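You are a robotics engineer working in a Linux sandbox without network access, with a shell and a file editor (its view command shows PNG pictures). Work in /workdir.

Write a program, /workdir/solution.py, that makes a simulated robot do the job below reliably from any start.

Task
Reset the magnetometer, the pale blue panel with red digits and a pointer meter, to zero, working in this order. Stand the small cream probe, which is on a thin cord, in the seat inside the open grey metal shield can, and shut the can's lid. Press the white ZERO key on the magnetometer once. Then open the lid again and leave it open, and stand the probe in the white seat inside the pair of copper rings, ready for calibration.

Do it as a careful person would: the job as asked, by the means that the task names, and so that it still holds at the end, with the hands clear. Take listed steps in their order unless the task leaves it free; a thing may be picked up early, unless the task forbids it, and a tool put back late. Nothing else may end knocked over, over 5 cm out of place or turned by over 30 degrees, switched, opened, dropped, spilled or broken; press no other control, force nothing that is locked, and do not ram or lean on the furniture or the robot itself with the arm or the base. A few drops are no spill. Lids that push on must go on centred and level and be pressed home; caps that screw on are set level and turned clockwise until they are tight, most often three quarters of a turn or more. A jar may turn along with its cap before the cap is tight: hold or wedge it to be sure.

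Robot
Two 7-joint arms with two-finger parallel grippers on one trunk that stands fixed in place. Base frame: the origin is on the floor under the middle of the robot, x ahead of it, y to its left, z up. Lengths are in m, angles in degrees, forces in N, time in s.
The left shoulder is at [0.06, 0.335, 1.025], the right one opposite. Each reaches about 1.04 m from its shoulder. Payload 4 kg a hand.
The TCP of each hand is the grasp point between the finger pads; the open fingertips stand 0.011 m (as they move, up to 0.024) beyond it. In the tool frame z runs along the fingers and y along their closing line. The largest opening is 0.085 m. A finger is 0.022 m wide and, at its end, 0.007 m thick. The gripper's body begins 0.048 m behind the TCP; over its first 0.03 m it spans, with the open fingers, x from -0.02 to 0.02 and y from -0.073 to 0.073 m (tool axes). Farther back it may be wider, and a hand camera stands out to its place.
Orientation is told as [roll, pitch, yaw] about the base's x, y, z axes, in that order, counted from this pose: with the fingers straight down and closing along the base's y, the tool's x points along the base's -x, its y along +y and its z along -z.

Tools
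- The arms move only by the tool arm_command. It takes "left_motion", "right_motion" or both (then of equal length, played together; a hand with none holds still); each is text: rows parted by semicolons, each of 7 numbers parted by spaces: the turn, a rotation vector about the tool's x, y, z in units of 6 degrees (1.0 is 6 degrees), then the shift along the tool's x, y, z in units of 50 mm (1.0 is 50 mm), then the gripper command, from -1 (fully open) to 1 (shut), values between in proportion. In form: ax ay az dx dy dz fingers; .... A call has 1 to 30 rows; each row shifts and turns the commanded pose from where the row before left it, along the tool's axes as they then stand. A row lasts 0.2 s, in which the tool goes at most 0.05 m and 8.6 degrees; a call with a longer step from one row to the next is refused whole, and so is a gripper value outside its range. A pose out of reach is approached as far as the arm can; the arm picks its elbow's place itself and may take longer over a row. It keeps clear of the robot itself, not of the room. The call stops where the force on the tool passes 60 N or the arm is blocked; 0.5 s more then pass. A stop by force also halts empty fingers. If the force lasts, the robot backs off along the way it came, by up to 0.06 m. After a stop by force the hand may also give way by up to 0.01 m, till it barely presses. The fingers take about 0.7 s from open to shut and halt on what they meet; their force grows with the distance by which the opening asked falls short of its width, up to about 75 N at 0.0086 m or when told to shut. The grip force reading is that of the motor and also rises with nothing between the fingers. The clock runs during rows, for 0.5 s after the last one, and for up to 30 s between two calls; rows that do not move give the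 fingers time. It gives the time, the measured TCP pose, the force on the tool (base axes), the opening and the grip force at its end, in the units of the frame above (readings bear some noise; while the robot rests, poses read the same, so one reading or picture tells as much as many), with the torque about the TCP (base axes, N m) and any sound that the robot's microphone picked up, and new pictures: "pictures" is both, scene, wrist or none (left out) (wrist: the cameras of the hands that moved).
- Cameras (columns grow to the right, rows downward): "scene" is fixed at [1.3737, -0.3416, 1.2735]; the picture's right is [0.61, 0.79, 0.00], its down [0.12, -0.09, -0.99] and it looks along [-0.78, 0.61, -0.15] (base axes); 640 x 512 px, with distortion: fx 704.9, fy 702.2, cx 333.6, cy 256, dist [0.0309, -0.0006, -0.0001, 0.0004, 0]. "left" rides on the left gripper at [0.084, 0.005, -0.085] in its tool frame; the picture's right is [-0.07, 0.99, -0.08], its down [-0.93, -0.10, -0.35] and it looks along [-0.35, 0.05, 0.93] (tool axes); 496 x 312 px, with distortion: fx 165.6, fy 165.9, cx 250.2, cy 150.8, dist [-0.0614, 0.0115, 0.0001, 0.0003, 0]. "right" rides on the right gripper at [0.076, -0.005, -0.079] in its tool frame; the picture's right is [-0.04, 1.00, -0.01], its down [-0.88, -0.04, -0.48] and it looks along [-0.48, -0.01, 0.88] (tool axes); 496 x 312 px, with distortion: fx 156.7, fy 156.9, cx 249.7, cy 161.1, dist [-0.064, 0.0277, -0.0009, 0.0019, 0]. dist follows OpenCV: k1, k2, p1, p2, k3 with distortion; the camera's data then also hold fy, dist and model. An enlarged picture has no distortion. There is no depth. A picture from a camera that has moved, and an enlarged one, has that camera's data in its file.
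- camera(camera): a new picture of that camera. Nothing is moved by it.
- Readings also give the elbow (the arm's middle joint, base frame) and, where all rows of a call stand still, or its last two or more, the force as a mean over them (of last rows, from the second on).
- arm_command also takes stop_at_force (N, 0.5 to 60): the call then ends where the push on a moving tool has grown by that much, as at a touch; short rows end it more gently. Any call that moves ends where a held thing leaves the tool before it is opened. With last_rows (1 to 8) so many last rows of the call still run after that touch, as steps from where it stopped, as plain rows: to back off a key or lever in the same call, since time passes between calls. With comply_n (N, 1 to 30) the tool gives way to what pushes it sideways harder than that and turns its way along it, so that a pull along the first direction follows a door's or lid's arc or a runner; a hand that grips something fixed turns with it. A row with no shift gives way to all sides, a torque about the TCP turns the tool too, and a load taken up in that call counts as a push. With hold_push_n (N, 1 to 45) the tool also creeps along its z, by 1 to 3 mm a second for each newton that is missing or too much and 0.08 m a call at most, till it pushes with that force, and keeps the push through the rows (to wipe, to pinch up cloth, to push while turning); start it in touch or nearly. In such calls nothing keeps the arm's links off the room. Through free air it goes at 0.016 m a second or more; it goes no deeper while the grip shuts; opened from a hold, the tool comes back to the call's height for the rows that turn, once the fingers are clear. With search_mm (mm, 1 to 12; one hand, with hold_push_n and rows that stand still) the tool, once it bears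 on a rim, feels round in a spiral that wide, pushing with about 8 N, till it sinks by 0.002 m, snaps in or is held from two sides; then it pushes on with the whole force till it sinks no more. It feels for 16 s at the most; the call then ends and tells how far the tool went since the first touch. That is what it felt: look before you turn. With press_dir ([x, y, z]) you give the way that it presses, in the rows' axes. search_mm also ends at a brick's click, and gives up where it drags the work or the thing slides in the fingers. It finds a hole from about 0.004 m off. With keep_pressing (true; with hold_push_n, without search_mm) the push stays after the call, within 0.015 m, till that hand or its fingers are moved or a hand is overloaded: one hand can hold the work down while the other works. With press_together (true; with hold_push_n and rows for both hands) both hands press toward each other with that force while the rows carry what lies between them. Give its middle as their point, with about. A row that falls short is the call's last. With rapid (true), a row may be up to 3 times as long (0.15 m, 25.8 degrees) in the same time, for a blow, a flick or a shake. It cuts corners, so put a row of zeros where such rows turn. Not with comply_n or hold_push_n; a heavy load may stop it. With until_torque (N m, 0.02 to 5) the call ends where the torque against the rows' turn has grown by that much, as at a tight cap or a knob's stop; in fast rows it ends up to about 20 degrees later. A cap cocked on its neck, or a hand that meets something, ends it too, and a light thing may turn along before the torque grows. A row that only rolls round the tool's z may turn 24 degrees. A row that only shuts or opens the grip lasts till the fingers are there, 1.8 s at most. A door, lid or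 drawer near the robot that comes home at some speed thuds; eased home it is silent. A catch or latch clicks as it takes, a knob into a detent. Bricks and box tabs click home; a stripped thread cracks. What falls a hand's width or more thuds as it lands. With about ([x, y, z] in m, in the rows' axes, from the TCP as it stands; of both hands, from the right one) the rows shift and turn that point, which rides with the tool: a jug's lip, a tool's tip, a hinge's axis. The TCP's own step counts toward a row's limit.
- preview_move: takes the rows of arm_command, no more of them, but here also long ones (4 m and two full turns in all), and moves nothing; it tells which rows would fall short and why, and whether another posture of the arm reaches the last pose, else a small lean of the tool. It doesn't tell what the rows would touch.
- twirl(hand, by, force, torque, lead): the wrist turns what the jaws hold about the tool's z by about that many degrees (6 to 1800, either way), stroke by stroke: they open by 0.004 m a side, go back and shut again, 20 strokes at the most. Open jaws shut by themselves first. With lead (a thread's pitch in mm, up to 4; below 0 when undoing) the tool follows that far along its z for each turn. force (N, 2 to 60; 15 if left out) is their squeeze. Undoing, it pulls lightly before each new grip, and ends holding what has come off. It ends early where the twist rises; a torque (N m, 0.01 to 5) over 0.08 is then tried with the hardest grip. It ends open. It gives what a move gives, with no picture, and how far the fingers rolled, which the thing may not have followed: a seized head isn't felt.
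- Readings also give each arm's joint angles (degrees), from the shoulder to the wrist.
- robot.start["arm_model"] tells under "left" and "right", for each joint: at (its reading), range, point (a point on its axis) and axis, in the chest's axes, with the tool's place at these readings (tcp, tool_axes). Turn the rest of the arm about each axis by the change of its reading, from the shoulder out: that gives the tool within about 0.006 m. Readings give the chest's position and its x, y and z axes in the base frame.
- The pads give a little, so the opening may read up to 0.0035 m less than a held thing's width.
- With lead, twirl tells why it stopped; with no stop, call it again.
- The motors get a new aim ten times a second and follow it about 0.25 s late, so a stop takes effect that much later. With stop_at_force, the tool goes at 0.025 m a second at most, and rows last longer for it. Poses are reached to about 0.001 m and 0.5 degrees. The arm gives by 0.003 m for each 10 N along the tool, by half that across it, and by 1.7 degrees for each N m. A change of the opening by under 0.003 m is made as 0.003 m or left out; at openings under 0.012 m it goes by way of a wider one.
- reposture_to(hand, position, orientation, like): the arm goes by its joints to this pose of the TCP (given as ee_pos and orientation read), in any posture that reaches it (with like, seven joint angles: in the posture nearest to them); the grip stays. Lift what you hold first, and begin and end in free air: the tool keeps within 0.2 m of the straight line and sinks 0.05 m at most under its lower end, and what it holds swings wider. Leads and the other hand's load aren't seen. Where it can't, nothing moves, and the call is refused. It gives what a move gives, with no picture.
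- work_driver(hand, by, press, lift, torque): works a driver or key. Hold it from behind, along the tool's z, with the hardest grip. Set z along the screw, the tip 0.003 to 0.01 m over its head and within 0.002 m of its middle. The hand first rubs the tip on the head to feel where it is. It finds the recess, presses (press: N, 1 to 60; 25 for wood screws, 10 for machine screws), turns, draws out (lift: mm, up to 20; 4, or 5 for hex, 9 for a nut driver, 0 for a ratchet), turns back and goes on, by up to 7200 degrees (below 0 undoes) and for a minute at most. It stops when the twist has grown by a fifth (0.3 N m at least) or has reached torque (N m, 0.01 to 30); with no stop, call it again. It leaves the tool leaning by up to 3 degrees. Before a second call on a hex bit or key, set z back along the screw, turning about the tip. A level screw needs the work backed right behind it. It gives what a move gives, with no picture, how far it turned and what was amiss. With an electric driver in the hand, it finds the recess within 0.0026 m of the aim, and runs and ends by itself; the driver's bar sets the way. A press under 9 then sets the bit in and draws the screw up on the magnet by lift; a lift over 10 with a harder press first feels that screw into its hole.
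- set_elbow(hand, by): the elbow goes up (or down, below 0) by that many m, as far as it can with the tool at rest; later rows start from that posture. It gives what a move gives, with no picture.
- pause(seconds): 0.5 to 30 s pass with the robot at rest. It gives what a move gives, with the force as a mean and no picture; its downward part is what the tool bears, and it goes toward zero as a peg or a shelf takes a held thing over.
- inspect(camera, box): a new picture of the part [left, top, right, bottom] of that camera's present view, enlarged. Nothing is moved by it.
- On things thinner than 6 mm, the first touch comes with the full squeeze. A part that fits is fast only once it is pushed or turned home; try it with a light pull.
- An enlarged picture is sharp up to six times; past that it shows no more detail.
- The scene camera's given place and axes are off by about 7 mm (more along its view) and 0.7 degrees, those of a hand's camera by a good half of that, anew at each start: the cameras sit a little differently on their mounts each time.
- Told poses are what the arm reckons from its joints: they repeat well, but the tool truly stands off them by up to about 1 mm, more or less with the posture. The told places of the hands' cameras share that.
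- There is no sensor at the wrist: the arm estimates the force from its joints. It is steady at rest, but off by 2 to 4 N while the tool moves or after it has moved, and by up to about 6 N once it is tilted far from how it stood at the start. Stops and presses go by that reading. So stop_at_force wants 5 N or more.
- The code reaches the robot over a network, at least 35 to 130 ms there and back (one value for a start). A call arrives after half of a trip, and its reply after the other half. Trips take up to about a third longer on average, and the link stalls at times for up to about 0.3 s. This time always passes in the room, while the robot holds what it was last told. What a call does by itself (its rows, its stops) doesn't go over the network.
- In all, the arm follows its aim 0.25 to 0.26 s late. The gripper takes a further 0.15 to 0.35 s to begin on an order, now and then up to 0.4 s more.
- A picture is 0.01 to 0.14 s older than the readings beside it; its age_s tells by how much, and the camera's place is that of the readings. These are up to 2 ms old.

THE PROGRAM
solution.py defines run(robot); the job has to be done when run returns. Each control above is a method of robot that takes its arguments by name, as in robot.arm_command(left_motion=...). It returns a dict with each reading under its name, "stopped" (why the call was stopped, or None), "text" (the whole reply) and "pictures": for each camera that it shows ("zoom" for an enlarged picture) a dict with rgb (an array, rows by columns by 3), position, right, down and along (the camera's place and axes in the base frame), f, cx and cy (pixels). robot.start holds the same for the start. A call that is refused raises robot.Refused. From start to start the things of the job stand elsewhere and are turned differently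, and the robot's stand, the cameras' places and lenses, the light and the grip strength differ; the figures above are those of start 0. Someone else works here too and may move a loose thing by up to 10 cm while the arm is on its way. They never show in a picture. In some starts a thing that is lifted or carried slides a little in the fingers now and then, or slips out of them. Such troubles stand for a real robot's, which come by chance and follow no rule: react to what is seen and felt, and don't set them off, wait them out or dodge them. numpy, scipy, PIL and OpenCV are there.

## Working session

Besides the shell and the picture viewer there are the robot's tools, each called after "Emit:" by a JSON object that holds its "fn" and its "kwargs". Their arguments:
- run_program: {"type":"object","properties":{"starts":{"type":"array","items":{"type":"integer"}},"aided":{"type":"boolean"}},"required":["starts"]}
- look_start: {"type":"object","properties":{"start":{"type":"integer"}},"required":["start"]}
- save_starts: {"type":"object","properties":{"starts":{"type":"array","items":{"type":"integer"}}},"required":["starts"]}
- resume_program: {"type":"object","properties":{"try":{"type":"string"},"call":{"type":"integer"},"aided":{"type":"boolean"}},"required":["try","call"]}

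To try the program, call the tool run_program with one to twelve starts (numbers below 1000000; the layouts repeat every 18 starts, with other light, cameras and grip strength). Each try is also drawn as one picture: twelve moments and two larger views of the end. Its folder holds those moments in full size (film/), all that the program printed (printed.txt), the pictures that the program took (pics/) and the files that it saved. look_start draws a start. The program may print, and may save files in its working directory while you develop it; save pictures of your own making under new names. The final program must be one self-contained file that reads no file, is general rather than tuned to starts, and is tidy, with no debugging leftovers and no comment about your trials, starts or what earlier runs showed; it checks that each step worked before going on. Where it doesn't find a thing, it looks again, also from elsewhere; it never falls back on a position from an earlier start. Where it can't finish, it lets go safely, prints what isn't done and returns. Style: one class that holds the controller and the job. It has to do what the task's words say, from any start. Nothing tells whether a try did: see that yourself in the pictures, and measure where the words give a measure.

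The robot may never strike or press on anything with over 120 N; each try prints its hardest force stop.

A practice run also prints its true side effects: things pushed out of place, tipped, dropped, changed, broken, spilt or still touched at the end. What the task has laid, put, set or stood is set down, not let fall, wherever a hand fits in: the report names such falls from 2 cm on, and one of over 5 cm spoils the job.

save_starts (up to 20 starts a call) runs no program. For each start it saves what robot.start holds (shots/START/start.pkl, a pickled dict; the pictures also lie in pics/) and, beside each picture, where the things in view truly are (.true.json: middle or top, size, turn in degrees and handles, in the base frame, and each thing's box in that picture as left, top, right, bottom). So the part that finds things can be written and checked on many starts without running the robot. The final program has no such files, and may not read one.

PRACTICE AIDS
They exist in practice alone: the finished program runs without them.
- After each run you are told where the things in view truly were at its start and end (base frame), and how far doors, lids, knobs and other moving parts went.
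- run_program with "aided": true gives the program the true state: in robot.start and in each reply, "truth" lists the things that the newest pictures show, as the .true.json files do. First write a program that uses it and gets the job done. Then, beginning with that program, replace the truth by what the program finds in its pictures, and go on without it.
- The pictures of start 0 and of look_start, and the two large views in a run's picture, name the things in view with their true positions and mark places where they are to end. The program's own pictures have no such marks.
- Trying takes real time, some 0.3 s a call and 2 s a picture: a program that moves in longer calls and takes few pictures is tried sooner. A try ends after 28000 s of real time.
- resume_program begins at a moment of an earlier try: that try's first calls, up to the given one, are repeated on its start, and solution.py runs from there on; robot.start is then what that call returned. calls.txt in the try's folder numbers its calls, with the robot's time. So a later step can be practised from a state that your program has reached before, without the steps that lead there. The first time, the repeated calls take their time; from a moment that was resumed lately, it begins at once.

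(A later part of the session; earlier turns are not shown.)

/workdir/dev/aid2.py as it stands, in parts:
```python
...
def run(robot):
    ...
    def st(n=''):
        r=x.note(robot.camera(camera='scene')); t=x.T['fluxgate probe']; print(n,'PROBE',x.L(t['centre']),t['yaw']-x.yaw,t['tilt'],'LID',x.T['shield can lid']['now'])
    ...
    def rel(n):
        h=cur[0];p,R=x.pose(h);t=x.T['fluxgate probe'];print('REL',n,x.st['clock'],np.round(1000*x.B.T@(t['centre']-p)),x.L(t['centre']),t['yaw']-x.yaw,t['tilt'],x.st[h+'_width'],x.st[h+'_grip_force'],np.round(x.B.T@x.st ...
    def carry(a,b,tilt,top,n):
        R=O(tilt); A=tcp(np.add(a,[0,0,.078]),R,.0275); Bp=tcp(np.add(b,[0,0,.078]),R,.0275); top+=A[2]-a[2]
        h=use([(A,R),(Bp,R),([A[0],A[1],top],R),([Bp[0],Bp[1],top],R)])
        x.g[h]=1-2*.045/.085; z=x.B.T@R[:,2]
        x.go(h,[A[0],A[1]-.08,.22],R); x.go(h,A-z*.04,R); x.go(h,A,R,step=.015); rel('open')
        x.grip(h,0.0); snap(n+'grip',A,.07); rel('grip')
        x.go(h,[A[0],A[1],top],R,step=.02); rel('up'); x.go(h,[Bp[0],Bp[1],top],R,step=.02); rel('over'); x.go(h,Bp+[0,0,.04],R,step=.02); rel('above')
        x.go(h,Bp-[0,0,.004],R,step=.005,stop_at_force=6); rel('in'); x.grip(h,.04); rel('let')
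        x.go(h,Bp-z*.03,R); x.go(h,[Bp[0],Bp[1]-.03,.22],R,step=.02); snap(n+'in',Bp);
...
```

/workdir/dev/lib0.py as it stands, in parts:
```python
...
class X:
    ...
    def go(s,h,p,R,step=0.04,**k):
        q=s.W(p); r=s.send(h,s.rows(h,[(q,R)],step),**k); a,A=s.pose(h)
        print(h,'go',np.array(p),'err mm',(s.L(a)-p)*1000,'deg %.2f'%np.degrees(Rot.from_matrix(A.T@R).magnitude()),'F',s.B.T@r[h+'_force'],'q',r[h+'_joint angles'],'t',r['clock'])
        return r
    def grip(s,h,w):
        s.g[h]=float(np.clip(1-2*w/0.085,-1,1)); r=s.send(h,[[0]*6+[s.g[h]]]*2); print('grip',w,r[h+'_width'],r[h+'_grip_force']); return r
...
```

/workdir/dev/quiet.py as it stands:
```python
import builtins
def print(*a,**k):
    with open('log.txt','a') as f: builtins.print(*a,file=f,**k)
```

Emit:
{"fn": "run_program", "kwargs": {"starts": [17,0,2,3,5,6,7,8], "aided": true}}

```text
start 17: the program ran to its end; ended at 47 s after 35 calls; force stops 0; side effects: none; picture: runs/006_start17/film.png
truly, at the start (base frame, m): fluxgate probe middle [0.44, -0.699, 0.909], turned -132.0 degrees; shield can seat top [0.522, -0.489, 0.906], turned -132.0 degrees; shield can lid middle [0.599, -0.549, 1.013], turned to 103.2 degrees (shut 0.0, open 115.0); magnetometer zero key middle [0.713, -0.602, 0.976], slid to -0.0 (shut 0.0, open 0.002); calibration coil seat top [0.674, -0.276, 0.931], turned -132.0 degrees; radiation counter count key middle [0.673, -0.646, 1.187], slid to -0.0 (shut 0.0, open 0.002); radiation counter volts dial middle [0.747, -0.552, 1.197], turned to -75.0 degrees (shut -75.0, open 75.0); magnetometer scale key middle [0.673, -0.646, 0.976], slid to -0.0 (shut 0.0, open 0.002)
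truly, at the end (base frame, m): fluxgate probe middle [0.672, -0.277, 0.976], turned -133.0 degrees; shield can seat top [0.522, -0.489, 0.906], turned -132.0 degrees; shield can lid middle [0.599, -0.549, 1.013], turned to 103.2 degrees (shut 0.0, open 115.0); magnetometer zero key middle [0.713, -0.602, 0.976], slid to -0.0 (shut 0.0, open 0.002); calibration coil seat top [0.674, -0.276, 0.931], turned -132.0 degrees; probe cord middle [0.559, -0.486, 0.993]; radiation counter power switch middle [0.825, -0.474, 1.187], turned to -7.0 degrees (shut -7.0, open 7.0); magnetometer power switch middle [0.832, -0.467, 0.976], turned to 7.0 degrees (shut -7.0, open 7.0); radiation counter volts dial middle [0.747, -0.552, 1.197], turned to -75.0 degrees (shut -75.0, open 75.0); magnetometer coil dial middle [0.768, -0.529, 0.986], turned to -75.0 degrees (shut -75.0, open 75.0); ionosonde power switch middle [0.939, -0.348, 0.954], turned to -7.0 degrees (shut -7.0, open 7.0); ionosonde sweep key middle [1.015, -0.268, 0.976], slid to -0.0 (shut 0.0, open 0.002); radiation counter count key middle [0.673, -0.646, 1.187], slid to -0.0 (shut 0.0, open 0.002); magnetometer scale key middle [0.673, -0.646, 0.976], slid to -0.0 (shut 0.0, open 0.002)
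truly, parts that move: shield can lid turns from 0 (shut) to 115 (open) degrees: 103.2 at the start, 103.2 to 103.2 on the way, 103.2 at the end; magnetometer zero key slides from 0 (shut) to 2 (open) mm: -0 at the start, -0 to -0 on the way, -0 at the end; radiation counter count key slides from 0 (shut) to 2 (open) mm: -0 at the start, -0 to -0 on the way, -0 at the end; radiation counter volts dial turns from -75 (shut) to 75 (open) degrees: -75 at the start, -75 to -75 on the way, -75 at the end; magnetometer scale key slides from 0 (shut) to 2 (open) mm: -0 at the start, -0 to -0 on the way, -0 at the end; lead castle lid turns from 0 (shut) to 105 (open) degrees: -0 at the start, -0 to -0 on the way, -0 at the end; magnetometer coil dial turns from -75 (shut) to 75 (open) degrees: -75 at the start, -75 to -75 on the way, -75 at the end; radiation counter power switch turns from -7 (shut) to 7 (open) degrees: -7 at the start, -7 to -7 on the way, -7 at the end

start 0: the program ran to its end; ended at 42 s after 35 calls; force stops 0; side effects: none; picture: runs/006_start0/film.png
truly, at the start (base frame, m): fluxgate probe middle [0.723, 0.449, 0.902], turned -40.0 degrees; shield can seat top [0.511, 0.522, 0.899], turned -40.0 degrees; shield can lid middle [0.571, 0.606, 0.999], turned to 111.7 degrees (shut 0.0, open 115.0); magnetometer zero key middle [0.615, 0.718, 0.969], slid to -0.0 (shut 0.0, open 0.002); calibration coil seat top [0.292, 0.666, 0.924], turned -40.0 degrees; radiation counter volts dial middle [0.564, 0.75, 1.19], turned to -75.0 degrees (shut -75.0, open 75.0); radiation counter count key middle [0.661, 0.679, 1.18], slid to -0.0 (shut 0.0, open 0.002); radiation counter power switch middle [0.483, 0.825, 1.18], turned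 to -7.0 degrees (shut -7.0, open 7.0)
truly, at the end (base frame, m): fluxgate probe middle [0.282, 0.653, 0.988], turned -30.0 degrees; shield can seat top [0.511, 0.522, 0.899], turned -40.0 degrees; shield can lid middle [0.571, 0.606, 0.999], turned to 111.7 degrees (shut 0.0, open 115.0); magnetometer zero key middle [0.615, 0.718, 0.969], slid to -0.0 (shut 0.0, open 0.002); calibration coil seat top [0.292, 0.666, 0.924], turned -40.0 degrees; probe cord middle [0.513, 0.554, 0.982]; radiation counter power switch middle [0.483, 0.825, 1.18], turned to -7.0 degrees (shut -7.0, open 7.0); magnetometer power switch middle [0.475, 0.831, 0.969], turned to 7.0 degrees (shut -7.0, open 7.0); radiation counter volts dial middle [0.564, 0.75, 1.19], turned to -75.0 degrees (shut -75.0, open 75.0); magnetometer coil dial middle [0.54, 0.769, 0.979], turned to -75.0 degrees (shut -75.0, open 75.0); ionosonde power switch middle [0.352, 0.933, 0.947], turned to -7.0 degrees (shut -7.0, open 7.0); ionosonde sweep key middle [0.269, 1.006, 0.969], slid to -0.0 (shut 0.0, open 0.002); radiation counter count key middle [0.661, 0.679, 1.18], slid to -0.0 (shut 0.0, open 0.002); magnetometer scale key middle [0.661, 0.679, 0.969], slid to -0.0 (shut 0.0, open 0.002)
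truly, parts that move: shield can lid turns from 0 (shut) to 115 (open) degrees: 111.7 at the start, 111.7 to 111.7 on the way, 111.7 at the end; magnetometer zero key slides from 0 (shut) to 2 (open) mm: -0 at the start, -0 to -0 on the way, -0 at the end; radiation counter volts dial turns from -75 (shut) to 75 (open) degrees: -75 at the start, -75 to -75 on the way, -75 at the end; radiation counter count key slides from 0 (shut) to 2 (open) mm: -0 at the start, -0 to -0 on the way, -0 at the end; radiation counter power switch turns from -7 (shut) to 7 (open) degrees: -7 at the start, -7 to -7 on the way, -7 at the end; lead castle lid turns from 0 (shut) to 105 (open) degrees: -0 at the start, -0 to -0 on the way, -0 at the end; magnetometer scale key slides from 0 (shut) to 2 (open) mm: -0 at the start, -0 to -0 on the way, -0 at the end; magnetometer coil dial turns from -75 (shut) to 75 (open) degrees: -75 at the start, -75 to -75 on the way, -75 at the end

start 2: the program ran to its end; ended at 48 s after 35 calls; force stops 0; side effects: none; picture: runs/006_start2/film.png
truly, at the start (base frame, m): fluxgate probe middle [0.777, 0.306, 0.903], turned -50.0 degrees; shield can seat top [0.581, 0.416, 0.9], turned -50.0 degrees; shield can lid middle [0.655, 0.487, 1.001], turned to 110.3 degrees (shut 0.0, open 115.0); magnetometer zero key middle [0.719, 0.589, 0.97], slid to -0.0 (shut 0.0, open 0.002); calibration coil seat top [0.392, 0.596, 0.925], turned -50.0 degrees; radiation counter volts dial middle [0.674, 0.63, 1.192], turned to -75.0 degrees (shut -75.0, open 75.0); radiation counter power switch middle [0.608, 0.718, 1.182], turned to -7.0 degrees (shut -7.0, open 7.0); radiation counter count key middle [0.757, 0.543,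 1.182], slid to -0.0 (shut 0.0, open 0.002); magnetometer coil dial middle [0.655, 0.653, 0.98], turned to -75.0 degrees (shut -75.0, open 75.0)
truly, at the end (base frame, m): fluxgate probe middle [0.391, 0.594, 0.97], turned -51.0 degrees; shield can lid middle [0.655, 0.487, 1.001], turned to 110.3 degrees (shut 0.0, open 115.0); magnetometer zero key middle [0.719, 0.589, 0.97], slid to -0.0 (shut 0.0, open 0.002); calibration coil seat top [0.392, 0.596, 0.925], turned -50.0 degrees; probe cord middle [0.582, 0.453, 0.988]; radiation counter power switch middle [0.608, 0.718, 1.182], turned to -7.0 degrees (shut -7.0, open 7.0); magnetometer power switch middle [0.602, 0.726, 0.97], turned to 7.0 degrees (shut -7.0, open 7.0); radiation counter volts dial middle [0.674, 0.63, 1.192], turned to -75.0 degrees (shut -75.0, open 75.0); magnetometer coil dial middle [0.655, 0.653, 0.98], turned to -75.0 degrees (shut -75.0, open 75.0); ionosonde power switch middle [0.499, 0.848, 0.949], turned to -7.0 degrees (shut -7.0, open 7.0); ionosonde sweep key middle [0.43, 0.935, 0.97], slid to -0.0 (shut 0.0, open 0.002); radiation counter count key middle [0.757, 0.543, 1.182], slid to -0.0 (shut 0.0, open 0.002); magnetometer scale key middle [0.757, 0.543, 0.97], slid to -0.0 (shut 0.0, open 0.002)
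truly, parts that move: shield can lid turns from 0 (shut) to 115 (open) degrees: 110.3 at the start, 110.3 to 110.3 on the way, 110.3 at the end; magnetometer zero key slides from 0 (shut) to 2 (open) mm: -0 at the start, -0 to -0 on the way, -0 at the end; radiation counter volts dial turns from -75 (shut) to 75 (open) degrees: -75 at the start, -75 to -75 on the way, -75 at the end; radiation counter power switch turns from -7 (shut) to 7 (open) degrees: -7 at the start, -7 to -7 on the way, -7 at the end; radiation counter count key slides from 0 (shut) to 2 (open) mm: -0 at the start, -0 to -0 on the way, -0 at the end; magnetometer coil dial turns from -75 (shut) to 75 (open) degrees: -75 at the start, -75 to -75 on the way, -75 at the end; lead castle lid turns from 0 (shut) to 105 (open) degrees: -0 at the start, -0 to -0 on the way, -0 at the end; magnetometer scale key slides from 0 (shut) to 2 (open) mm: -0 at the start, -0 to -0 on the way, -0 at the end

start 3: the program ran to its end; ended at 51 s after 37 calls; force stops 0; side effects: none; picture: runs/006_start3/film.png
truly, at the start (base frame, m): fluxgate probe middle [0.751, -0.325, 0.906], turned -96.0 degrees; shield can lid middle [0.796, -0.111, 1.003], turned to 111.3 degrees (shut 0.0, open 115.0); magnetometer zero key middle [0.913, -0.085, 0.973], slid to -0.0 (shut 0.0, open 0.002); calibration coil seat top [0.689, 0.154, 0.928], turned -96.0 degrees
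truly, at the end (base frame, m): fluxgate probe middle [0.673, 0.154, 0.992], turned -86.0 degrees; shield can lid middle [0.796, -0.111, 1.003], turned to 111.3 degrees (shut 0.0, open 115.0); magnetometer zero key middle [0.913, -0.085, 0.973], slid to -0.0 (shut 0.0, open 0.002); calibration coil seat top [0.689, 0.154, 0.928], turned -96.0 degrees; probe cord middle [0.721, -0.092, 0.985]; radiation counter power switch middle [0.928, 0.084, 1.184], turned to -7.0 degrees (shut -7.0, open 7.0); magnetometer power switch middle [0.929, 0.094, 0.973], turned to 7.0 degrees (shut -7.0, open 7.0); radiation counter volts dial middle [0.911, -0.024, 1.194], turned to -75.0 degrees (shut -75.0, open 75.0); magnetometer coil dial middle [0.914, 0.005, 0.983], turned to -75.0 degrees (shut -75.0, open 75.0); ionosonde power switch middle [0.945, 0.254, 0.951], turned to -7.0 degrees (shut -7.0, open 7.0); lead castle lid middle [0.623, -0.583, 0.964], turned to -0.0 degrees (shut 0.0, open 105.0); ionosonde sweep key middle [0.958, 0.363, 0.973], slid to -0.0 (shut 0.0, open 0.002); radiation counter count key middle [0.907, -0.145, 1.184], slid to -0.0 (shut 0.0, open 0.002); magnetometer scale key middle [0.907, -0.145, 0.973], slid to -0.0 (shut 0.0, open 0.002)
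truly, parts that move: shield can lid turns from 0 (shut) to 115 (open) degrees: 111.3 at the start, 111.3 to 111.3 on the way, 111.3 at the end; magnetometer zero key slides from 0 (shut) to 2 (open) mm: -0 at the start, -0 to -0 on the way, -0 at the end; lead castle lid turns from 0 (shut) to 105 (open) degrees: -0 at the start, -0 to -0 on the way, -0 at the end; radiation counter count key slides from 0 (shut) to 2 (open) mm: -0 at the start, -0 to -0 on the way, -0 at the end; magnetometer scale key slides from 0 (shut) to 2 (open) mm: -0 at the start, -0 to -0 on the way, -0 at the end; radiation counter volts dial turns from -75 (shut) to 75 (open) degrees: -75 at the start, -75 to -75 on the way, -75 at the end; magnetometer coil dial turns from -75 (shut) to 75 (open) degrees: -75 at the start, -75 to -75 on the way, -75 at the end; radiation counter power switch turns from -7 (shut) to 7 (open) degrees: -7 at the start, -7 to -7 on the way, -7 at the end

start 5: the program ran to its end; ended at 51 s after 37 calls; force stops 0; side effects: none; picture: runs/006_start5/film.png
truly, at the start (base frame, m): fluxgate probe middle [0.804, -0.231, 0.899], turned -91.0 degrees; shield can lid middle [0.826, -0.014, 1.001], turned to 106.2 degrees (shut 0.0, open 115.0); magnetometer zero key middle [0.944, 0.022, 0.966], slid to -0.0 (shut 0.0, open 0.002); calibration coil seat top [0.699, 0.24, 0.921], turned -91.0 degrees
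truly, at the end (base frame, m): fluxgate probe middle [0.685, 0.24, 0.987], turned -80.0 degrees; shield can seat top [0.727, -0.021, 0.896], turned -91.0 degrees; shield can lid middle [0.826, -0.014, 1.001], turned to 106.2 degrees (shut 0.0, open 115.0); magnetometer zero key middle [0.944, 0.022, 0.966], slid to -0.0 (shut 0.0, open 0.002); calibration coil seat top [0.699, 0.24, 0.921], turned -91.0 degrees; probe cord middle [0.753, -0.002, 0.979]; radiation counter power switch middle [0.943, 0.192, 1.177], turned to -7.0 degrees (shut -7.0, open 7.0); magnetometer power switch middle [0.944, 0.202, 0.966], turned to 7.0 degrees (shut -7.0, open 7.0); radiation counter volts dial middle [0.937, 0.082, 1.187], turned to -75.0 degrees (shut -75.0, open 75.0); magnetometer coil dial middle [0.937, 0.112, 0.976], turned to -75.0 degrees (shut -75.0, open 75.0); ionosonde power switch middle [0.945, 0.362, 0.944], turned to -7.0 degrees (shut -7.0, open 7.0); lead castle lid middle [0.7, -0.5, 0.958], turned to -0.0 degrees (shut 0.0, open 105.0); ionosonde sweep key middle [0.949, 0.472, 0.966], slid to -0.0 (shut 0.0, open 0.002); radiation counter count key middle [0.944, -0.038, 1.177], slid to -0.0 (shut 0.0, open 0.002); magnetometer scale key middle [0.944, -0.038, 0.966], slid to -0.0 (shut 0.0, open 0.002)
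truly, parts that move: shield can lid turns from 0 (shut) to 115 (open) degrees: 106.2 at the start, 106.2 to 106.2 on the way, 106.2 at the end; magnetometer zero key slides from 0 (shut) to 2 (open) mm: -0 at the start, -0 to -0 on the way, -0 at the end; lead castle lid turns from 0 (shut) to 105 (open) degrees: -0 at the start, -0 to -0 on the way, -0 at the end; radiation counter count key slides from 0 (shut) to 2 (open) mm: -0 at the start, -0 to -0 on the way, -0 at the end; magnetometer scale key slides from 0 (shut) to 2 (open) mm: -0 at the start, -0 to -0 on the way, -0 at the end; radiation counter volts dial turns from -75 (shut) to 75 (open) degrees: -75 at the start, -75 to -75 on the way, -75 at the end; magnetometer coil dial turns from -75 (shut) to 75 (open) degrees: -75 at the start, -75 to -75 on the way, -75 at the end; radiation counter power switch turns from -7 (shut) to 7 (open) degrees: -7 at the start, -7 to -7 on the way, -7 at the end

start 6: the program ran to its end; ended at 56 s after 37 calls; force stops 0; side effects: none; picture: runs/006_start6/film.png
truly, at the start (base frame, m): fluxgate probe middle [0.815, -0.2, 0.903], turned -87.0 degrees; shield can lid middle [0.829, 0.019, 0.997], turned to 115.0 degrees (shut 0.0, open 115.0); magnetometer zero key middle [0.938, 0.062, 0.97], slid to -0.0 (shut 0.0, open 0.002); calibration coil seat top [0.68, 0.264, 0.925], turned -87.0 degrees
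truly, at the end (base frame, m): fluxgate probe middle [0.681, 0.263, 0.97], turned -89.0 degrees; shield can lid middle [0.829, 0.019, 0.997], turned to 115.0 degrees (shut 0.0, open 115.0); magnetometer zero key middle [0.938, 0.062, 0.97], slid to -0.0 (shut 0.0, open 0.002); probe cord middle [0.747, 0.036, 0.988]; radiation counter power switch middle [0.927, 0.232, 1.181], turned to -7.0 degrees (shut -7.0, open 7.0); magnetometer power switch middle [0.926, 0.242, 0.97], turned to 7.0 degrees (shut -7.0, open 7.0); radiation counter volts dial middle [0.927, 0.122, 1.191], turned to -75.0 degrees (shut -75.0, open 75.0); magnetometer coil dial middle [0.925, 0.152, 0.98], turned to -75.0 degrees (shut -75.0, open 75.0); ionosonde power switch middle [0.918, 0.402, 0.948], turned to -7.0 degrees (shut -7.0, open 7.0); ionosonde sweep key middle [0.914, 0.512, 0.97], slid to -0.0 (shut 0.0, open 0.002); radiation counter count key middle [0.942, 0.002, 1.181], slid to -0.0 (shut 0.0, open 0.002); lead castle lid middle [0.729, -0.475, 0.962], turned to -0.0 degrees (shut 0.0, open 105.0); magnetometer scale key middle [0.942, 0.002, 0.97], slid to -0.0 (shut 0.0, open 0.002)
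truly, parts that move: shield can lid turns from 0 (shut) to 115 (open) degrees: 115 at the start, 115 to 115 on the way, 115 at the end; magnetometer zero key slides from 0 (shut) to 2 (open) mm: -0 at the start, -0 to -0 on the way, -0 at the end; lead castle lid turns from 0 (shut) to 105 (open) degrees: -0 at the start, -0 to -0 on the way, -0 at the end; radiation counter count key slides from 0 (shut) to 2 (open) mm: -0 at the start, -0 to -0 on the way, -0 at the end; magnetometer scale key slides from 0 (shut) to 2 (open) mm: -0 at the start, -0 to -0 on the way, -0 at the end; radiation counter volts dial turns from -75 (shut) to 75 (open) degrees: -75 at the start, -75 to -75 on the way, -75 at the end; magnetometer coil dial turns from -75 (shut) to 75 (open) degrees: -75 at the start, -75 to -75 on the way, -75 at the end; radiation counter power switch turns from -7 (shut) to 7 (open) degrees: -7 at the start, -7 to -7 on the way, -7 at the end

start 7: the program ran to its end; ended at 51 s after 37 calls; force stops 0; side effects: none; picture: runs/006_start7/film.png
truly, at the start (base frame, m): fluxgate probe middle [0.75, -0.341, 0.901], turned -94.0 degrees; shield can lid middle [0.786, -0.125, 0.998], turned to 111.0 degrees (shut 0.0, open 115.0); magnetometer zero key middle [0.902, -0.095, 0.968], slid to -0.0 (shut 0.0, open 0.002); calibration coil seat top [0.669, 0.135, 0.923], turned -94.0 degrees
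truly, at the end (base frame, m): fluxgate probe middle [0.654, 0.136, 0.987], turned -83.0 degrees; shield can lid middle [0.786, -0.125, 0.998], turned to 111.0 degrees (shut 0.0, open 115.0); magnetometer zero key middle [0.902, -0.095, 0.968], slid to -0.0 (shut 0.0, open 0.002); calibration coil seat top [0.669, 0.135, 0.923], turned -94.0 degrees; probe cord middle [0.711, -0.108, 0.982]; radiation counter power switch middle [0.91, 0.075, 1.179], turned to -7.0 degrees (shut -7.0, open 7.0); magnetometer power switch middle [0.911, 0.085, 0.967], turned to 7.0 degrees (shut -7.0, open 7.0); radiation counter volts dial middle [0.898, -0.034, 1.189], turned to -75.0 degrees (shut -75.0, open 75.0); magnetometer coil dial middle [0.9, -0.004, 0.978], turned to -75.0 degrees (shut -75.0, open 75.0); ionosonde power switch middle [0.921, 0.245, 0.946], turned to -7.0 degrees (shut -7.0, open 7.0); ionosonde sweep key middle [0.93, 0.354, 0.968], slid to -0.0 (shut 0.0, open 0.002); radiation counter count key middle [0.899, -0.155, 1.179], slid to -0.0 (shut 0.0, open 0.002); lead castle lid middle [0.632, -0.604, 0.959], turned to -0.0 degrees (shut 0.0, open 105.0); magnetometer scale key middle [0.899, -0.155, 0.968], slid to -0.0 (shut 0.0, open 0.002)
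truly, parts that move: shield can lid turns from 0 (shut) to 115 (open) degrees: 111 at the start, 111 to 111 on the way, 111 at the end; magnetometer zero key slides from 0 (shut) to 2 (open) mm: -0 at the start, -0 to -0 on the way, -0 at the end; radiation counter count key slides from 0 (shut) to 2 (open) mm: -0 at the start, -0 to -0 on the way, -0 at the end; lead castle lid turns from 0 (shut) to 105 (open) degrees: -0 at the start, -0 to -0 on the way, -0 at the end; magnetometer scale key slides from 0 (shut) to 2 (open) mm: -0 at the start, -0 to -0 on the way, -0 at the end; radiation counter volts dial turns from -75 (shut) to 75 (open) degrees: -75 at the start, -75 to -75 on the way, -75 at the end; magnetometer coil dial turns from -75 (shut) to 75 (open) degrees: -75 at the start, -75 to -75 on the way, -75 at the end; radiation counter power switch turns from -7 (shut) to 7 (open) degrees: -7 at the start, -7 to -7 on the way, -7 at the end

start 8: the program ran to its end; ended at 42 s after 35 calls; force stops 0; side effects: none; picture: runs/006_start8/film.png
truly, at the start (base frame, m): fluxgate probe middle [0.761, 0.328, 0.906], turned -49.0 degrees; shield can seat top [0.563, 0.434, 0.903], turned -49.0 degrees; shield can lid middle [0.631, 0.503, 1.01], turned to 102.3 degrees (shut 0.0, open 115.0); magnetometer zero key middle [0.697, 0.611, 0.973], slid to -0.0 (shut 0.0, open 0.002); calibration coil seat top [0.37, 0.611, 0.928], turned -49.0 degrees; radiation counter volts dial middle [0.651, 0.651, 1.194], turned to -75.0 degrees (shut -75.0, open 75.0); radiation counter power switch middle [0.583, 0.737, 1.184], turned to -7.0 degrees (shut -7.0, open 7.0); radiation counter count key middle [0.736, 0.565, 1.184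], slid to -0.0 (shut 0.0, open 0.002); magnetometer coil dial middle [0.632, 0.673, 0.983], turned to -75.0 degrees (shut -75.0, open 75.0)
truly, at the end (base frame, m): fluxgate probe middle [0.357, 0.6, 0.99], turned -39.0 degrees; shield can lid middle [0.631, 0.503, 1.01], turned to 102.3 degrees (shut 0.0, open 115.0); magnetometer zero key middle [0.697, 0.611, 0.973], slid to -0.0 (shut 0.0, open 0.002); calibration coil seat top [0.37, 0.611, 0.928], turned -49.0 degrees; probe cord middle [0.568, 0.466, 0.986]; radiation counter power switch middle [0.583, 0.737, 1.184], turned to -7.0 degrees (shut -7.0, open 7.0); magnetometer power switch middle [0.577, 0.745, 0.973], turned to 7.0 degrees (shut -7.0, open 7.0); radiation counter volts dial middle [0.651, 0.651, 1.194], turned to -75.0 degrees (shut -75.0, open 75.0); magnetometer coil dial middle [0.632, 0.673, 0.983], turned to -75.0 degrees (shut -75.0, open 75.0); ionosonde power switch middle [0.472, 0.865, 0.951], turned to -7.0 degrees (shut -7.0, open 7.0); ionosonde sweep key middle [0.402, 0.95, 0.973], slid to -0.0 (shut 0.0, open 0.002); radiation counter count key middle [0.736, 0.565, 1.184], slid to -0.0 (shut 0.0, open 0.002); magnetometer scale key middle [0.736, 0.565, 0.973], slid to -0.0 (shut 0.0, open 0.002)
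truly, parts that move: shield can lid turns from 0 (shut) to 115 (open) degrees: 102.3 at the start, 102.3 to 102.3 on the way, 102.3 at the end; magnetometer zero key slides from 0 (shut) to 2 (open) mm: -0 at the start, -0 to -0 on the way, -0 at the end; radiation counter volts dial turns from -75 (shut) to 75 (open) degrees: -75 at the start, -75 to -75 on the way, -75 at the end; radiation counter power switch turns from -7 (shut) to 7 (open) degrees: -7 at the start, -7 to -7 on the way, -7 at the end; radiation counter count key slides from 0 (shut) to 2 (open) mm: -0 at the start, -0 to -0 on the way, -0 at the end; magnetometer coil dial turns from -75 (shut) to 75 (open) degrees: -75 at the start, -75 to -75 on the way, -75 at the end; lead castle lid turns from 0 (shut) to 105 (open) degrees: -0 at the start, -0 to -0 on the way, -0 at the end; magnetometer scale key slides from 0 (shut) to 2 (open) mm: -0 at the start, -0 to -0 on the way, -0 at the end
```

```bash
cd /workdir; for s in 17 0 2 3 5 6 7 8; do echo $s $(grep REL runs/006_start$s/log.txt | grep -v -e "REL open" -e "REL let" | sed -E 's/REL (\w+) [0-9.]+ \[([^]]*)\] \[[^]]*\] (\S+) (\S+) .*/\1[\2]\4/' | tr -d '.'); grep "left the tool" runs/006_start$s/log.txt | grep REL | cut -c1-150; done
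```

```text
17 grip[ 0 19 -52]0 up[ 0 19 -52]1 over[ 0 20 -53]0 above[ 0 20 -52]0 in[ 0 20 -52]0 grip[ 1 19 -53]0 up[ -0 19 -53]0 over[ -0 20 -54]0 above[ -0 20 -53]0 in[ 0 19 -53]0
0 grip[ -0 20 -52]0 up[ -0 22 -52]0 over[ -0 21 -53]1 above[ 1 21 -52]1 in[ -0 21 -52]0 grip[ -0 22 -52]0 up[ -1 22 -52]0 over[ -0 22 -51]0 above[ -1 21 -52]0 in[ 0 22 -52]0
2 grip[ 0 18 -52]0 up[ -0 19 -52]0 over[ 0 18 -52]0 above[ -0 18 -52]0 in[ 0 18 -52]0 grip[ 1 19 -52]0 up[ 0 18 -52]1 over[ 1 18 -52]1 above[ 0 18 -52]0 in[ 0 19 -52]0
3 grip[ 0 20 -52]0 up[ -0 20 -52]0 over[ 0 21 -51]0 above[ 0 20 -52]0 in[ -0 20 -52]0 grip[ 0 20 -52]1 up[ 0 22 -52]1 over[ 1 21 -52]0 above[ 1 22 -53]1 in[ 1 22 -52]0
5 grip[ 0 20 -52]0 up[ -0 21 -52]0 over[ 0 21 -53]0 above[ -1 21 -52]1 in[ 1 21 -52]0 grip[ 0 21 -52]0 up[ 0 20 -52]0 over[ 0 21 -51]1 above[ -0 21 -52]0 in[ -0 21 -52]0
6 grip[ -0 20 -52]1 up[ 0 19 -52]1 over[ 0 19 -51]1 above[ -0 19 -52]1 in[ 0 20 -51]1 grip[ -1 20 -52]0 up[ -0 20 -52]0 over[ -0 20 -52]0 above[ 0 20 -52]0 in[ 0 20 -52]0
7 grip[ -0 21 -51]0 up[ 0 21 -52]0 over[ 1 21 -52]0 above[ 1 20 -52]0 in[ 0 21 -51]0 grip[ 1 21 -52]0 up[ 0 21 -53]0 over[ 0 22 -53]1 above[ 1 21 -52]0 in[ 1 21 -52]0
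8 grip[ 0 19 -53]0 up[ -1 20 -54]0 over[ 1 20 -54]0 above[ 1 19 -53]0 in[ 1 20 -53]0 grip[ 0 21 -53]1 up[ 1 20 -53]1 over[ 1 21 -52]1 above[ 1 22 -53]1 in[ 0 21 -53]1
```

```bash
cd /workdir; python3 - <<'E'
s=open('dev/aid2.py').read()
s=s.replace("x.grip(h,0.0)","x.grip(h,0.018)")
a=s.index("rel('up');")+len("rel('up');")
s=s[:a]+'''
        for i in range(14):
            if x.st[h+'_width']<.024: break
            q=(Bp,A)[i%2]; x.go(h,[q[0],q[1],top],R,step=.02); rel('over')
    carry([.21,.08,-.042],[0,0,0],45,.075,'A')
'''
open('dev/aid4.py','w').write(s)
E
cat dev/lib0.py dev/quiet.py dev/aid4.py > solution.py
```

```text
(no output)
```

Emit:
{"fn": "run_program", "kwargs": {"starts": [17,9,8,35], "aided": true}}

```text
start 17: the program ran to its end; ended at 57 s after 23 calls; force stops 0; side effects: probe is still touched; picture: runs/007_start17/film.png
truly, at the start (base frame, m): fluxgate probe middle [0.44, -0.699, 0.909], turned -132.0 degrees; shield can seat top [0.522, -0.489, 0.906], turned -132.0 degrees; shield can lid middle [0.599, -0.549, 1.013], turned to 103.2 degrees (shut 0.0, open 115.0); magnetometer zero key middle [0.713, -0.602, 0.976], slid to -0.0 (shut 0.0, open 0.002); calibration coil seat top [0.674, -0.276, 0.931], turned -132.0 degrees; radiation counter count key middle [0.673, -0.646, 1.187], slid to -0.0 (shut 0.0, open 0.002); radiation counter volts dial middle [0.747, -0.552, 1.197], turned to -75.0 degrees (shut -75.0, open 75.0); magnetometer scale key middle [0.673, -0.646, 0.976], slid to -0.0 (shut 0.0, open 0.002)
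truly, at the end (base frame, m): fluxgate probe middle [0.439, -0.698, 1.018], turned -132.0 degrees; shield can seat top [0.522, -0.489, 0.906], turned -132.0 degrees; shield can lid middle [0.599, -0.549, 1.013], turned to 103.2 degrees (shut 0.0, open 115.0); magnetometer zero key middle [0.713, -0.602, 0.976], slid to -0.0 (shut 0.0, open 0.002); calibration coil seat top [0.674, -0.276, 0.931], turned -132.0 degrees; probe cord middle [0.431, -0.734, 0.912]; magnetometer scale key middle [0.673, -0.646, 0.976], slid to -0.0 (shut 0.0, open 0.002); radiation counter count key middle [0.673, -0.646, 1.187], slid to -0.0 (shut 0.0, open 0.002); lead castle lid middle [0.184, -0.831, 0.967], turned to -0.0 degrees (shut 0.0, open 105.0); radiation counter volts dial middle [0.747, -0.552, 1.197], turned to -75.0 degrees (shut -75.0, open 75.0); magnetometer coil dial middle [0.768, -0.529, 0.986], turned to -75.0 degrees (shut -75.0, open 75.0)
truly, parts that move: shield can lid turns from 0 (shut) to 115 (open) degrees: 103.2 at the start, 103.2 to 103.2 on the way, 103.2 at the end; magnetometer zero key slides from 0 (shut) to 2 (open) mm: -0 at the start, -0 to -0 on the way, -0 at the end; radiation counter count key slides from 0 (shut) to 2 (open) mm: -0 at the start, -0 to -0 on the way, -0 at the end; radiation counter volts dial turns from -75 (shut) to 75 (open) degrees: -75 at the start, -75 to -75 on the way, -75 at the end; magnetometer scale key slides from 0 (shut) to 2 (open) mm: -0 at the start, -0 to -0 on the way, -0 at the end; lead castle lid turns from 0 (shut) to 105 (open) degrees: -0 at the start, -0 to -0 on the way, -0 at the end; magnetometer coil dial turns from -75 (shut) to 75 (open) degrees: -75 at the start, -75 to -75 on the way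, -75 at the end; radiation counter power switch turns from -7 (shut) to 7 (open) degrees: -7 at the start, -7 to -7 on the way, -7 at the end

start 9: the program ran to its end; ended at 55 s after 23 calls; force stops 0; side effects: probe is still touched; picture: runs/007_start9/film.png
truly, at the start (base frame, m): fluxgate probe middle [0.833, -0.23, 0.912], turned -87.0 degrees; shield can lid middle [0.849, -0.012, 1.006], turned to 115.0 degrees (shut 0.0, open 115.0); magnetometer zero key middle [0.959, 0.031, 0.979], slid to -0.0 (shut 0.0, open 0.002); calibration coil seat top [0.702, 0.235, 0.934], turned -87.0 degrees
truly, at the end (base frame, m): fluxgate probe middle [0.831, -0.23, 1.019], turned -87.0 degrees; shield can seat top [0.744, -0.024, 0.909], turned -87.0 degrees; shield can lid middle [0.849, -0.012, 1.006], turned to 115.0 degrees (shut 0.0, open 115.0); magnetometer zero key middle [0.959, 0.031, 0.979], slid to -0.0 (shut 0.0, open 0.002); calibration coil seat top [0.702, 0.235, 0.934], turned -87.0 degrees; probe cord middle [0.852, -0.262, 0.915]; magnetometer scale key middle [0.961, -0.029, 0.979], slid to -0.0 (shut 0.0, open 0.002); radiation counter count key middle [0.961, -0.029, 1.19], slid to -0.0 (shut 0.0, open 0.002); lead castle lid middle [0.744, -0.504, 0.97], turned to -0.0 degrees (shut 0.0, open 105.0); radiation counter volts dial middle [0.948, 0.091, 1.2], turned to -75.0 degrees (shut -75.0, open 75.0); magnetometer coil dial middle [0.946, 0.121, 0.989], turned to -75.0 degrees (shut -75.0, open 75.0)
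truly, parts that move: shield can lid turns from 0 (shut) to 115 (open) degrees: 115 at the start, 115 to 115 on the way, 115 at the end; magnetometer zero key slides from 0 (shut) to 2 (open) mm: -0 at the start, -0 to -0 on the way, -0 at the end; radiation counter count key slides from 0 (shut) to 2 (open) mm: -0 at the start, -0 to -0 on the way, -0 at the end; lead castle lid turns from 0 (shut) to 105 (open) degrees: -0 at the start, -0 to -0 on the way, -0 at the end; magnetometer scale key slides from 0 (shut) to 2 (open) mm: -0 at the start, -0 to -0 on the way, -0 at the end; radiation counter volts dial turns from -75 (shut) to 75 (open) degrees: -75 at the start, -75 to -75 on the way, -75 at the end; magnetometer coil dial turns from -75 (shut) to 75 (open) degrees: -75 at the start, -75 to -75 on the way, -75 at the end; radiation counter power switch turns from -7 (shut) to 7 (open) degrees: -7 at the start, -7 to -7 on the way, -7 at the end

start 8: the program ran to its end; ended at 55 s after 23 calls; force stops 0; side effects: probe is still touched; picture: runs/007_start8/film.png
truly, at the start (base frame, m): fluxgate probe middle [0.761, 0.328, 0.906], turned -49.0 degrees; shield can seat top [0.563, 0.434, 0.903], turned -49.0 degrees; shield can lid middle [0.631, 0.503, 1.01], turned to 102.3 degrees (shut 0.0, open 115.0); magnetometer zero key middle [0.697, 0.611, 0.973], slid to -0.0 (shut 0.0, open 0.002); calibration coil seat top [0.37, 0.611, 0.928], turned -49.0 degrees; radiation counter volts dial middle [0.651, 0.651, 1.194], turned to -75.0 degrees (shut -75.0, open 75.0); radiation counter power switch middle [0.583, 0.737, 1.184], turned to -7.0 degrees (shut -7.0, open 7.0); radiation counter count key middle [0.736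, 0.565, 1.184], slid to -0.0 (shut 0.0, open 0.002); magnetometer coil dial middle [0.632, 0.673, 0.983], turned to -75.0 degrees (shut -75.0, open 75.0)
truly, at the end (base frame, m): fluxgate probe middle [0.761, 0.326, 1.014], turned -49.0 degrees; shield can seat top [0.563, 0.434, 0.903], turned -49.0 degrees; shield can lid middle [0.631, 0.503, 1.01], turned to 102.3 degrees (shut 0.0, open 115.0); magnetometer zero key middle [0.697, 0.611, 0.973], slid to -0.0 (shut 0.0, open 0.002); calibration coil seat top [0.37, 0.611, 0.928], turned -49.0 degrees; probe cord middle [0.796, 0.314, 0.909]; magnetometer scale key middle [0.736, 0.565, 0.973], slid to -0.0 (shut 0.0, open 0.002); radiation counter count key middle [0.736, 0.565, 1.184], slid to -0.0 (shut 0.0, open 0.002); lead castle lid middle [0.862, 0.058, 0.964], turned to -0.0 degrees (shut 0.0, open 105.0); radiation counter volts dial middle [0.651, 0.651, 1.194], turned to -75.0 degrees (shut -75.0, open 75.0); magnetometer coil dial middle [0.632, 0.673, 0.983], turned to -75.0 degrees (shut -75.0, open 75.0)
truly, parts that move: shield can lid turns from 0 (shut) to 115 (open) degrees: 102.3 at the start, 102.3 to 102.3 on the way, 102.3 at the end; magnetometer zero key slides from 0 (shut) to 2 (open) mm: -0 at the start, -0 to -0 on the way, -0 at the end; radiation counter volts dial turns from -75 (shut) to 75 (open) degrees: -75 at the start, -75 to -75 on the way, -75 at the end; radiation counter power switch turns from -7 (shut) to 7 (open) degrees: -7 at the start, -7 to -7 on the way, -7 at the end; radiation counter count key slides from 0 (shut) to 2 (open) mm: -0 at the start, -0 to -0 on the way, -0 at the end; magnetometer coil dial turns from -75 (shut) to 75 (open) degrees: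 -75 at the start, -75 to -75 on the way, -75 at the end; lead castle lid turns from 0 (shut) to 105 (open) degrees: -0 at the start, -0 to -0 on the way, -0 at the end; magnetometer scale key slides from 0 (shut) to 2 (open) mm: -0 at the start, -0 to -0 on the way, -0 at the end

start 35: the program ran to its end; ended at 57 s after 23 calls; force stops 0; side effects: probe is still touched; picture: runs/007_start35/film.png
truly, at the start (base frame, m): fluxgate probe middle [0.44, -0.699, 0.909], turned -132.0 degrees; shield can seat top [0.522, -0.489, 0.906], turned -132.0 degrees; shield can lid middle [0.599, -0.549, 1.013], turned to 103.2 degrees (shut 0.0, open 115.0); magnetometer zero key middle [0.713, -0.602, 0.976], slid to -0.0 (shut 0.0, open 0.002); calibration coil seat top [0.674, -0.276, 0.931], turned -132.0 degrees; radiation counter count key middle [0.673, -0.646, 1.187], slid to -0.0 (shut 0.0, open 0.002); radiation counter volts dial middle [0.747, -0.552, 1.197], turned to -75.0 degrees (shut -75.0, open 75.0)
truly, at the end (base frame, m): fluxgate probe middle [0.439, -0.697, 1.022], turned -132.0 degrees; shield can seat top [0.522, -0.489, 0.906], turned -132.0 degrees; shield can lid middle [0.599, -0.549, 1.013], turned to 103.2 degrees (shut 0.0, open 115.0); magnetometer zero key middle [0.713, -0.602, 0.976], slid to -0.0 (shut 0.0, open 0.002); calibration coil seat top [0.674, -0.276, 0.931], turned -132.0 degrees; probe cord middle [0.432, -0.738, 0.913]; magnetometer scale key middle [0.673, -0.646, 0.976], slid to -0.0 (shut 0.0, open 0.002); radiation counter count key middle [0.673, -0.646, 1.187], slid to -0.0 (shut 0.0, open 0.002); lead castle lid middle [0.184, -0.831, 0.967], turned to -0.0 degrees (shut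 0.0, open 105.0); radiation counter volts dial middle [0.747, -0.552, 1.197], turned to -75.0 degrees (shut -75.0, open 75.0); magnetometer coil dial middle [0.768, -0.529, 0.986], turned to -75.0 degrees (shut -75.0, open 75.0)
truly, parts that move: shield can lid turns from 0 (shut) to 115 (open) degrees: 103.2 at the start, 103.2 to 103.2 on the way, 103.2 at the end; magnetometer zero key slides from 0 (shut) to 2 (open) mm: -0 at the start, -0 to -0 on the way, -0 at the end; radiation counter count key slides from 0 (shut) to 2 (open) mm: -0 at the start, -0 to -0 on the way, -0 at the end; radiation counter volts dial turns from -75 (shut) to 75 (open) degrees: -75 at the start, -75 to -75 on the way, -75 at the end; lead castle lid turns from 0 (shut) to 105 (open) degrees: -0 at the start, -0 to -0 on the way, -0 at the end; magnetometer scale key slides from 0 (shut) to 2 (open) mm: -0 at the start, -0 to -0 on the way, -0 at the end; magnetometer coil dial turns from -75 (shut) to 75 (open) degrees: -75 at the start, -75 to -75 on the way, -75 at the end; magnetometer power switch turns from -7 (shut) to 7 (open) degrees: 7 at the start, 7 to 7 on the way, 7 at the end
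```

```bash
cd /workdir; for s in 17 9 8 35; do echo $s $(grep REL runs/007_start$s/log.txt | grep -v -e "REL open" -e "REL let" | sed -E 's/REL (\w+) [0-9.]+ \[([^]]*)\] \[[^]]*\] (\S+) (\S+) .*/[\2]\4/' | tr -d '.'); grep "left the tool" runs/007_start$s/log.txt | grep REL | cut -c1-150; done
```

```text
17 [ 0 19 -52]0 [ 0 20 -52]1 [ 0 20 -52]1 [ 0 19 -53]0 [ 1 20 -52]1 [ 0 20 -52]0 [ 0 20 -52]0 [ 0 20 -53]1 [ 0 19 -52]0 [ 0 19 -53]0 [ -0 19 -52]0 [ 1 18 -56]2 [ 0 18 -57]2 [ -0 19 -56]2 [ -0 17 -60]4 [ -0 18 -60]4
9 [ 0 17 -53]1 [ 1 17 -54]1 [ 1 16 -57]2 [ 0 16 -57]2 [ 0 16 -57]2 [ 0 16 -57]2 [ 1 16 -58]2 [ 0 16 -58]2 [ 1 16 -57]2 [ 0 15 -57]2 [ 1 16 -58]2 [ 1 16 -58]2 [ 0 16 -58]2 [ -0 16 -61]4 [ -0 15 -62]3 [ -1 15 -61]4
8 [ -0 19 -53]0 [ -0 19 -53]0 [ 1 19 -53]0 [ 1 19 -53]0 [ 0 19 -54]1 [ 1 19 -55]1 [ 0 18 -57]2 [ 0 17 -61]5 [ 0 16 -61]5 [ 1 17 -61]4 [ 0 17 -61]5 [ 0 17 -62]5 [ -0 17 -61]5 [ 1 17 -61]4 [ -0 17 -61]5 [ 0 18 -61]4
35 [ 1 18 -52]0 [ 0 18 -53]0 [ -1 17 -55]1 [ 0 19 -54]1 [ -0 16 -58]2 [ 0 17 -58]3 [ -0 16 -58]3 [ 0 18 -57]2 [ -1 16 -59]3 [ 1 17 -58]2 [ -1 17 -59]2 [ -1 17 -58]2 [ -1 16 -58]3 [ 0 18 -58]2 [ -0 16 -59]3 [ 0 16 -57]2
```

Emit:
{"fn": "save_starts", "kwargs": {"starts": [18,19,20,21,22,23,24,25,26,27,28,29,30,31,32,33,34,35,53,71]}}

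```text
shots/18: start.pkl, pics/000_scene.true.json, pics/000_right.true.json, pics/000_left.true.json
shots/19: start.pkl, pics/000_scene.true.json, pics/000_right.true.json, pics/000_left.true.json
shots/20: start.pkl, pics/000_scene.true.json, pics/000_right.true.json, pics/000_left.true.json
shots/21: start.pkl, pics/000_scene.true.json, pics/000_right.true.json, pics/000_left.true.json
shots/22: start.pkl, pics/000_scene.true.json, pics/000_right.true.json, pics/000_left.true.json
shots/23: start.pkl, pics/000_scene.true.json, pics/000_right.true.json, pics/000_left.true.json
shots/24: start.pkl, pics/000_scene.true.json, pics/000_right.true.json, pics/000_left.true.json
shots/25: start.pkl, pics/000_scene.true.json, pics/000_right.true.json, pics/000_left.true.json
shots/26: start.pkl, pics/000_scene.true.json, pics/000_right.true.json, pics/000_left.true.json
shots/27: start.pkl, pics/000_scene.true.json, pics/000_right.true.json, pics/000_left.true.json
shots/28: start.pkl, pics/000_scene.true.json, pics/000_right.true.json, pics/000_left.true.json
shots/29: start.pkl, pics/000_scene.true.json, pics/000_right.true.json, pics/000_left.true.json
shots/30: start.pkl, pics/000_scene.true.json, pics/000_right.true.json, pics/000_left.true.json
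shots/31: start.pkl, pics/000_scene.true.json, pics/000_right.true.json, pics/000_left.true.json
shots/32: start.pkl, pics/000_scene.true.json, pics/000_right.true.json, pics/000_left.true.json
shots/33: start.pkl, pics/000_scene.true.json, pics/000_right.true.json, pics/000_left.true.json
shots/34: start.pkl, pics/000_scene.true.json, pics/000_right.true.json, pics/000_left.true.json
shots/35: start.pkl, pics/000_scene.true.json, pics/000_right.true.json, pics/000_left.true.json
shots/53: start.pkl, pics/000_scene.true.json, pics/000_right.true.json, pics/000_left.true.json
shots/71: start.pkl, pics/000_scene.true.json, pics/000_right.true.json, pics/000_left.true.json
```

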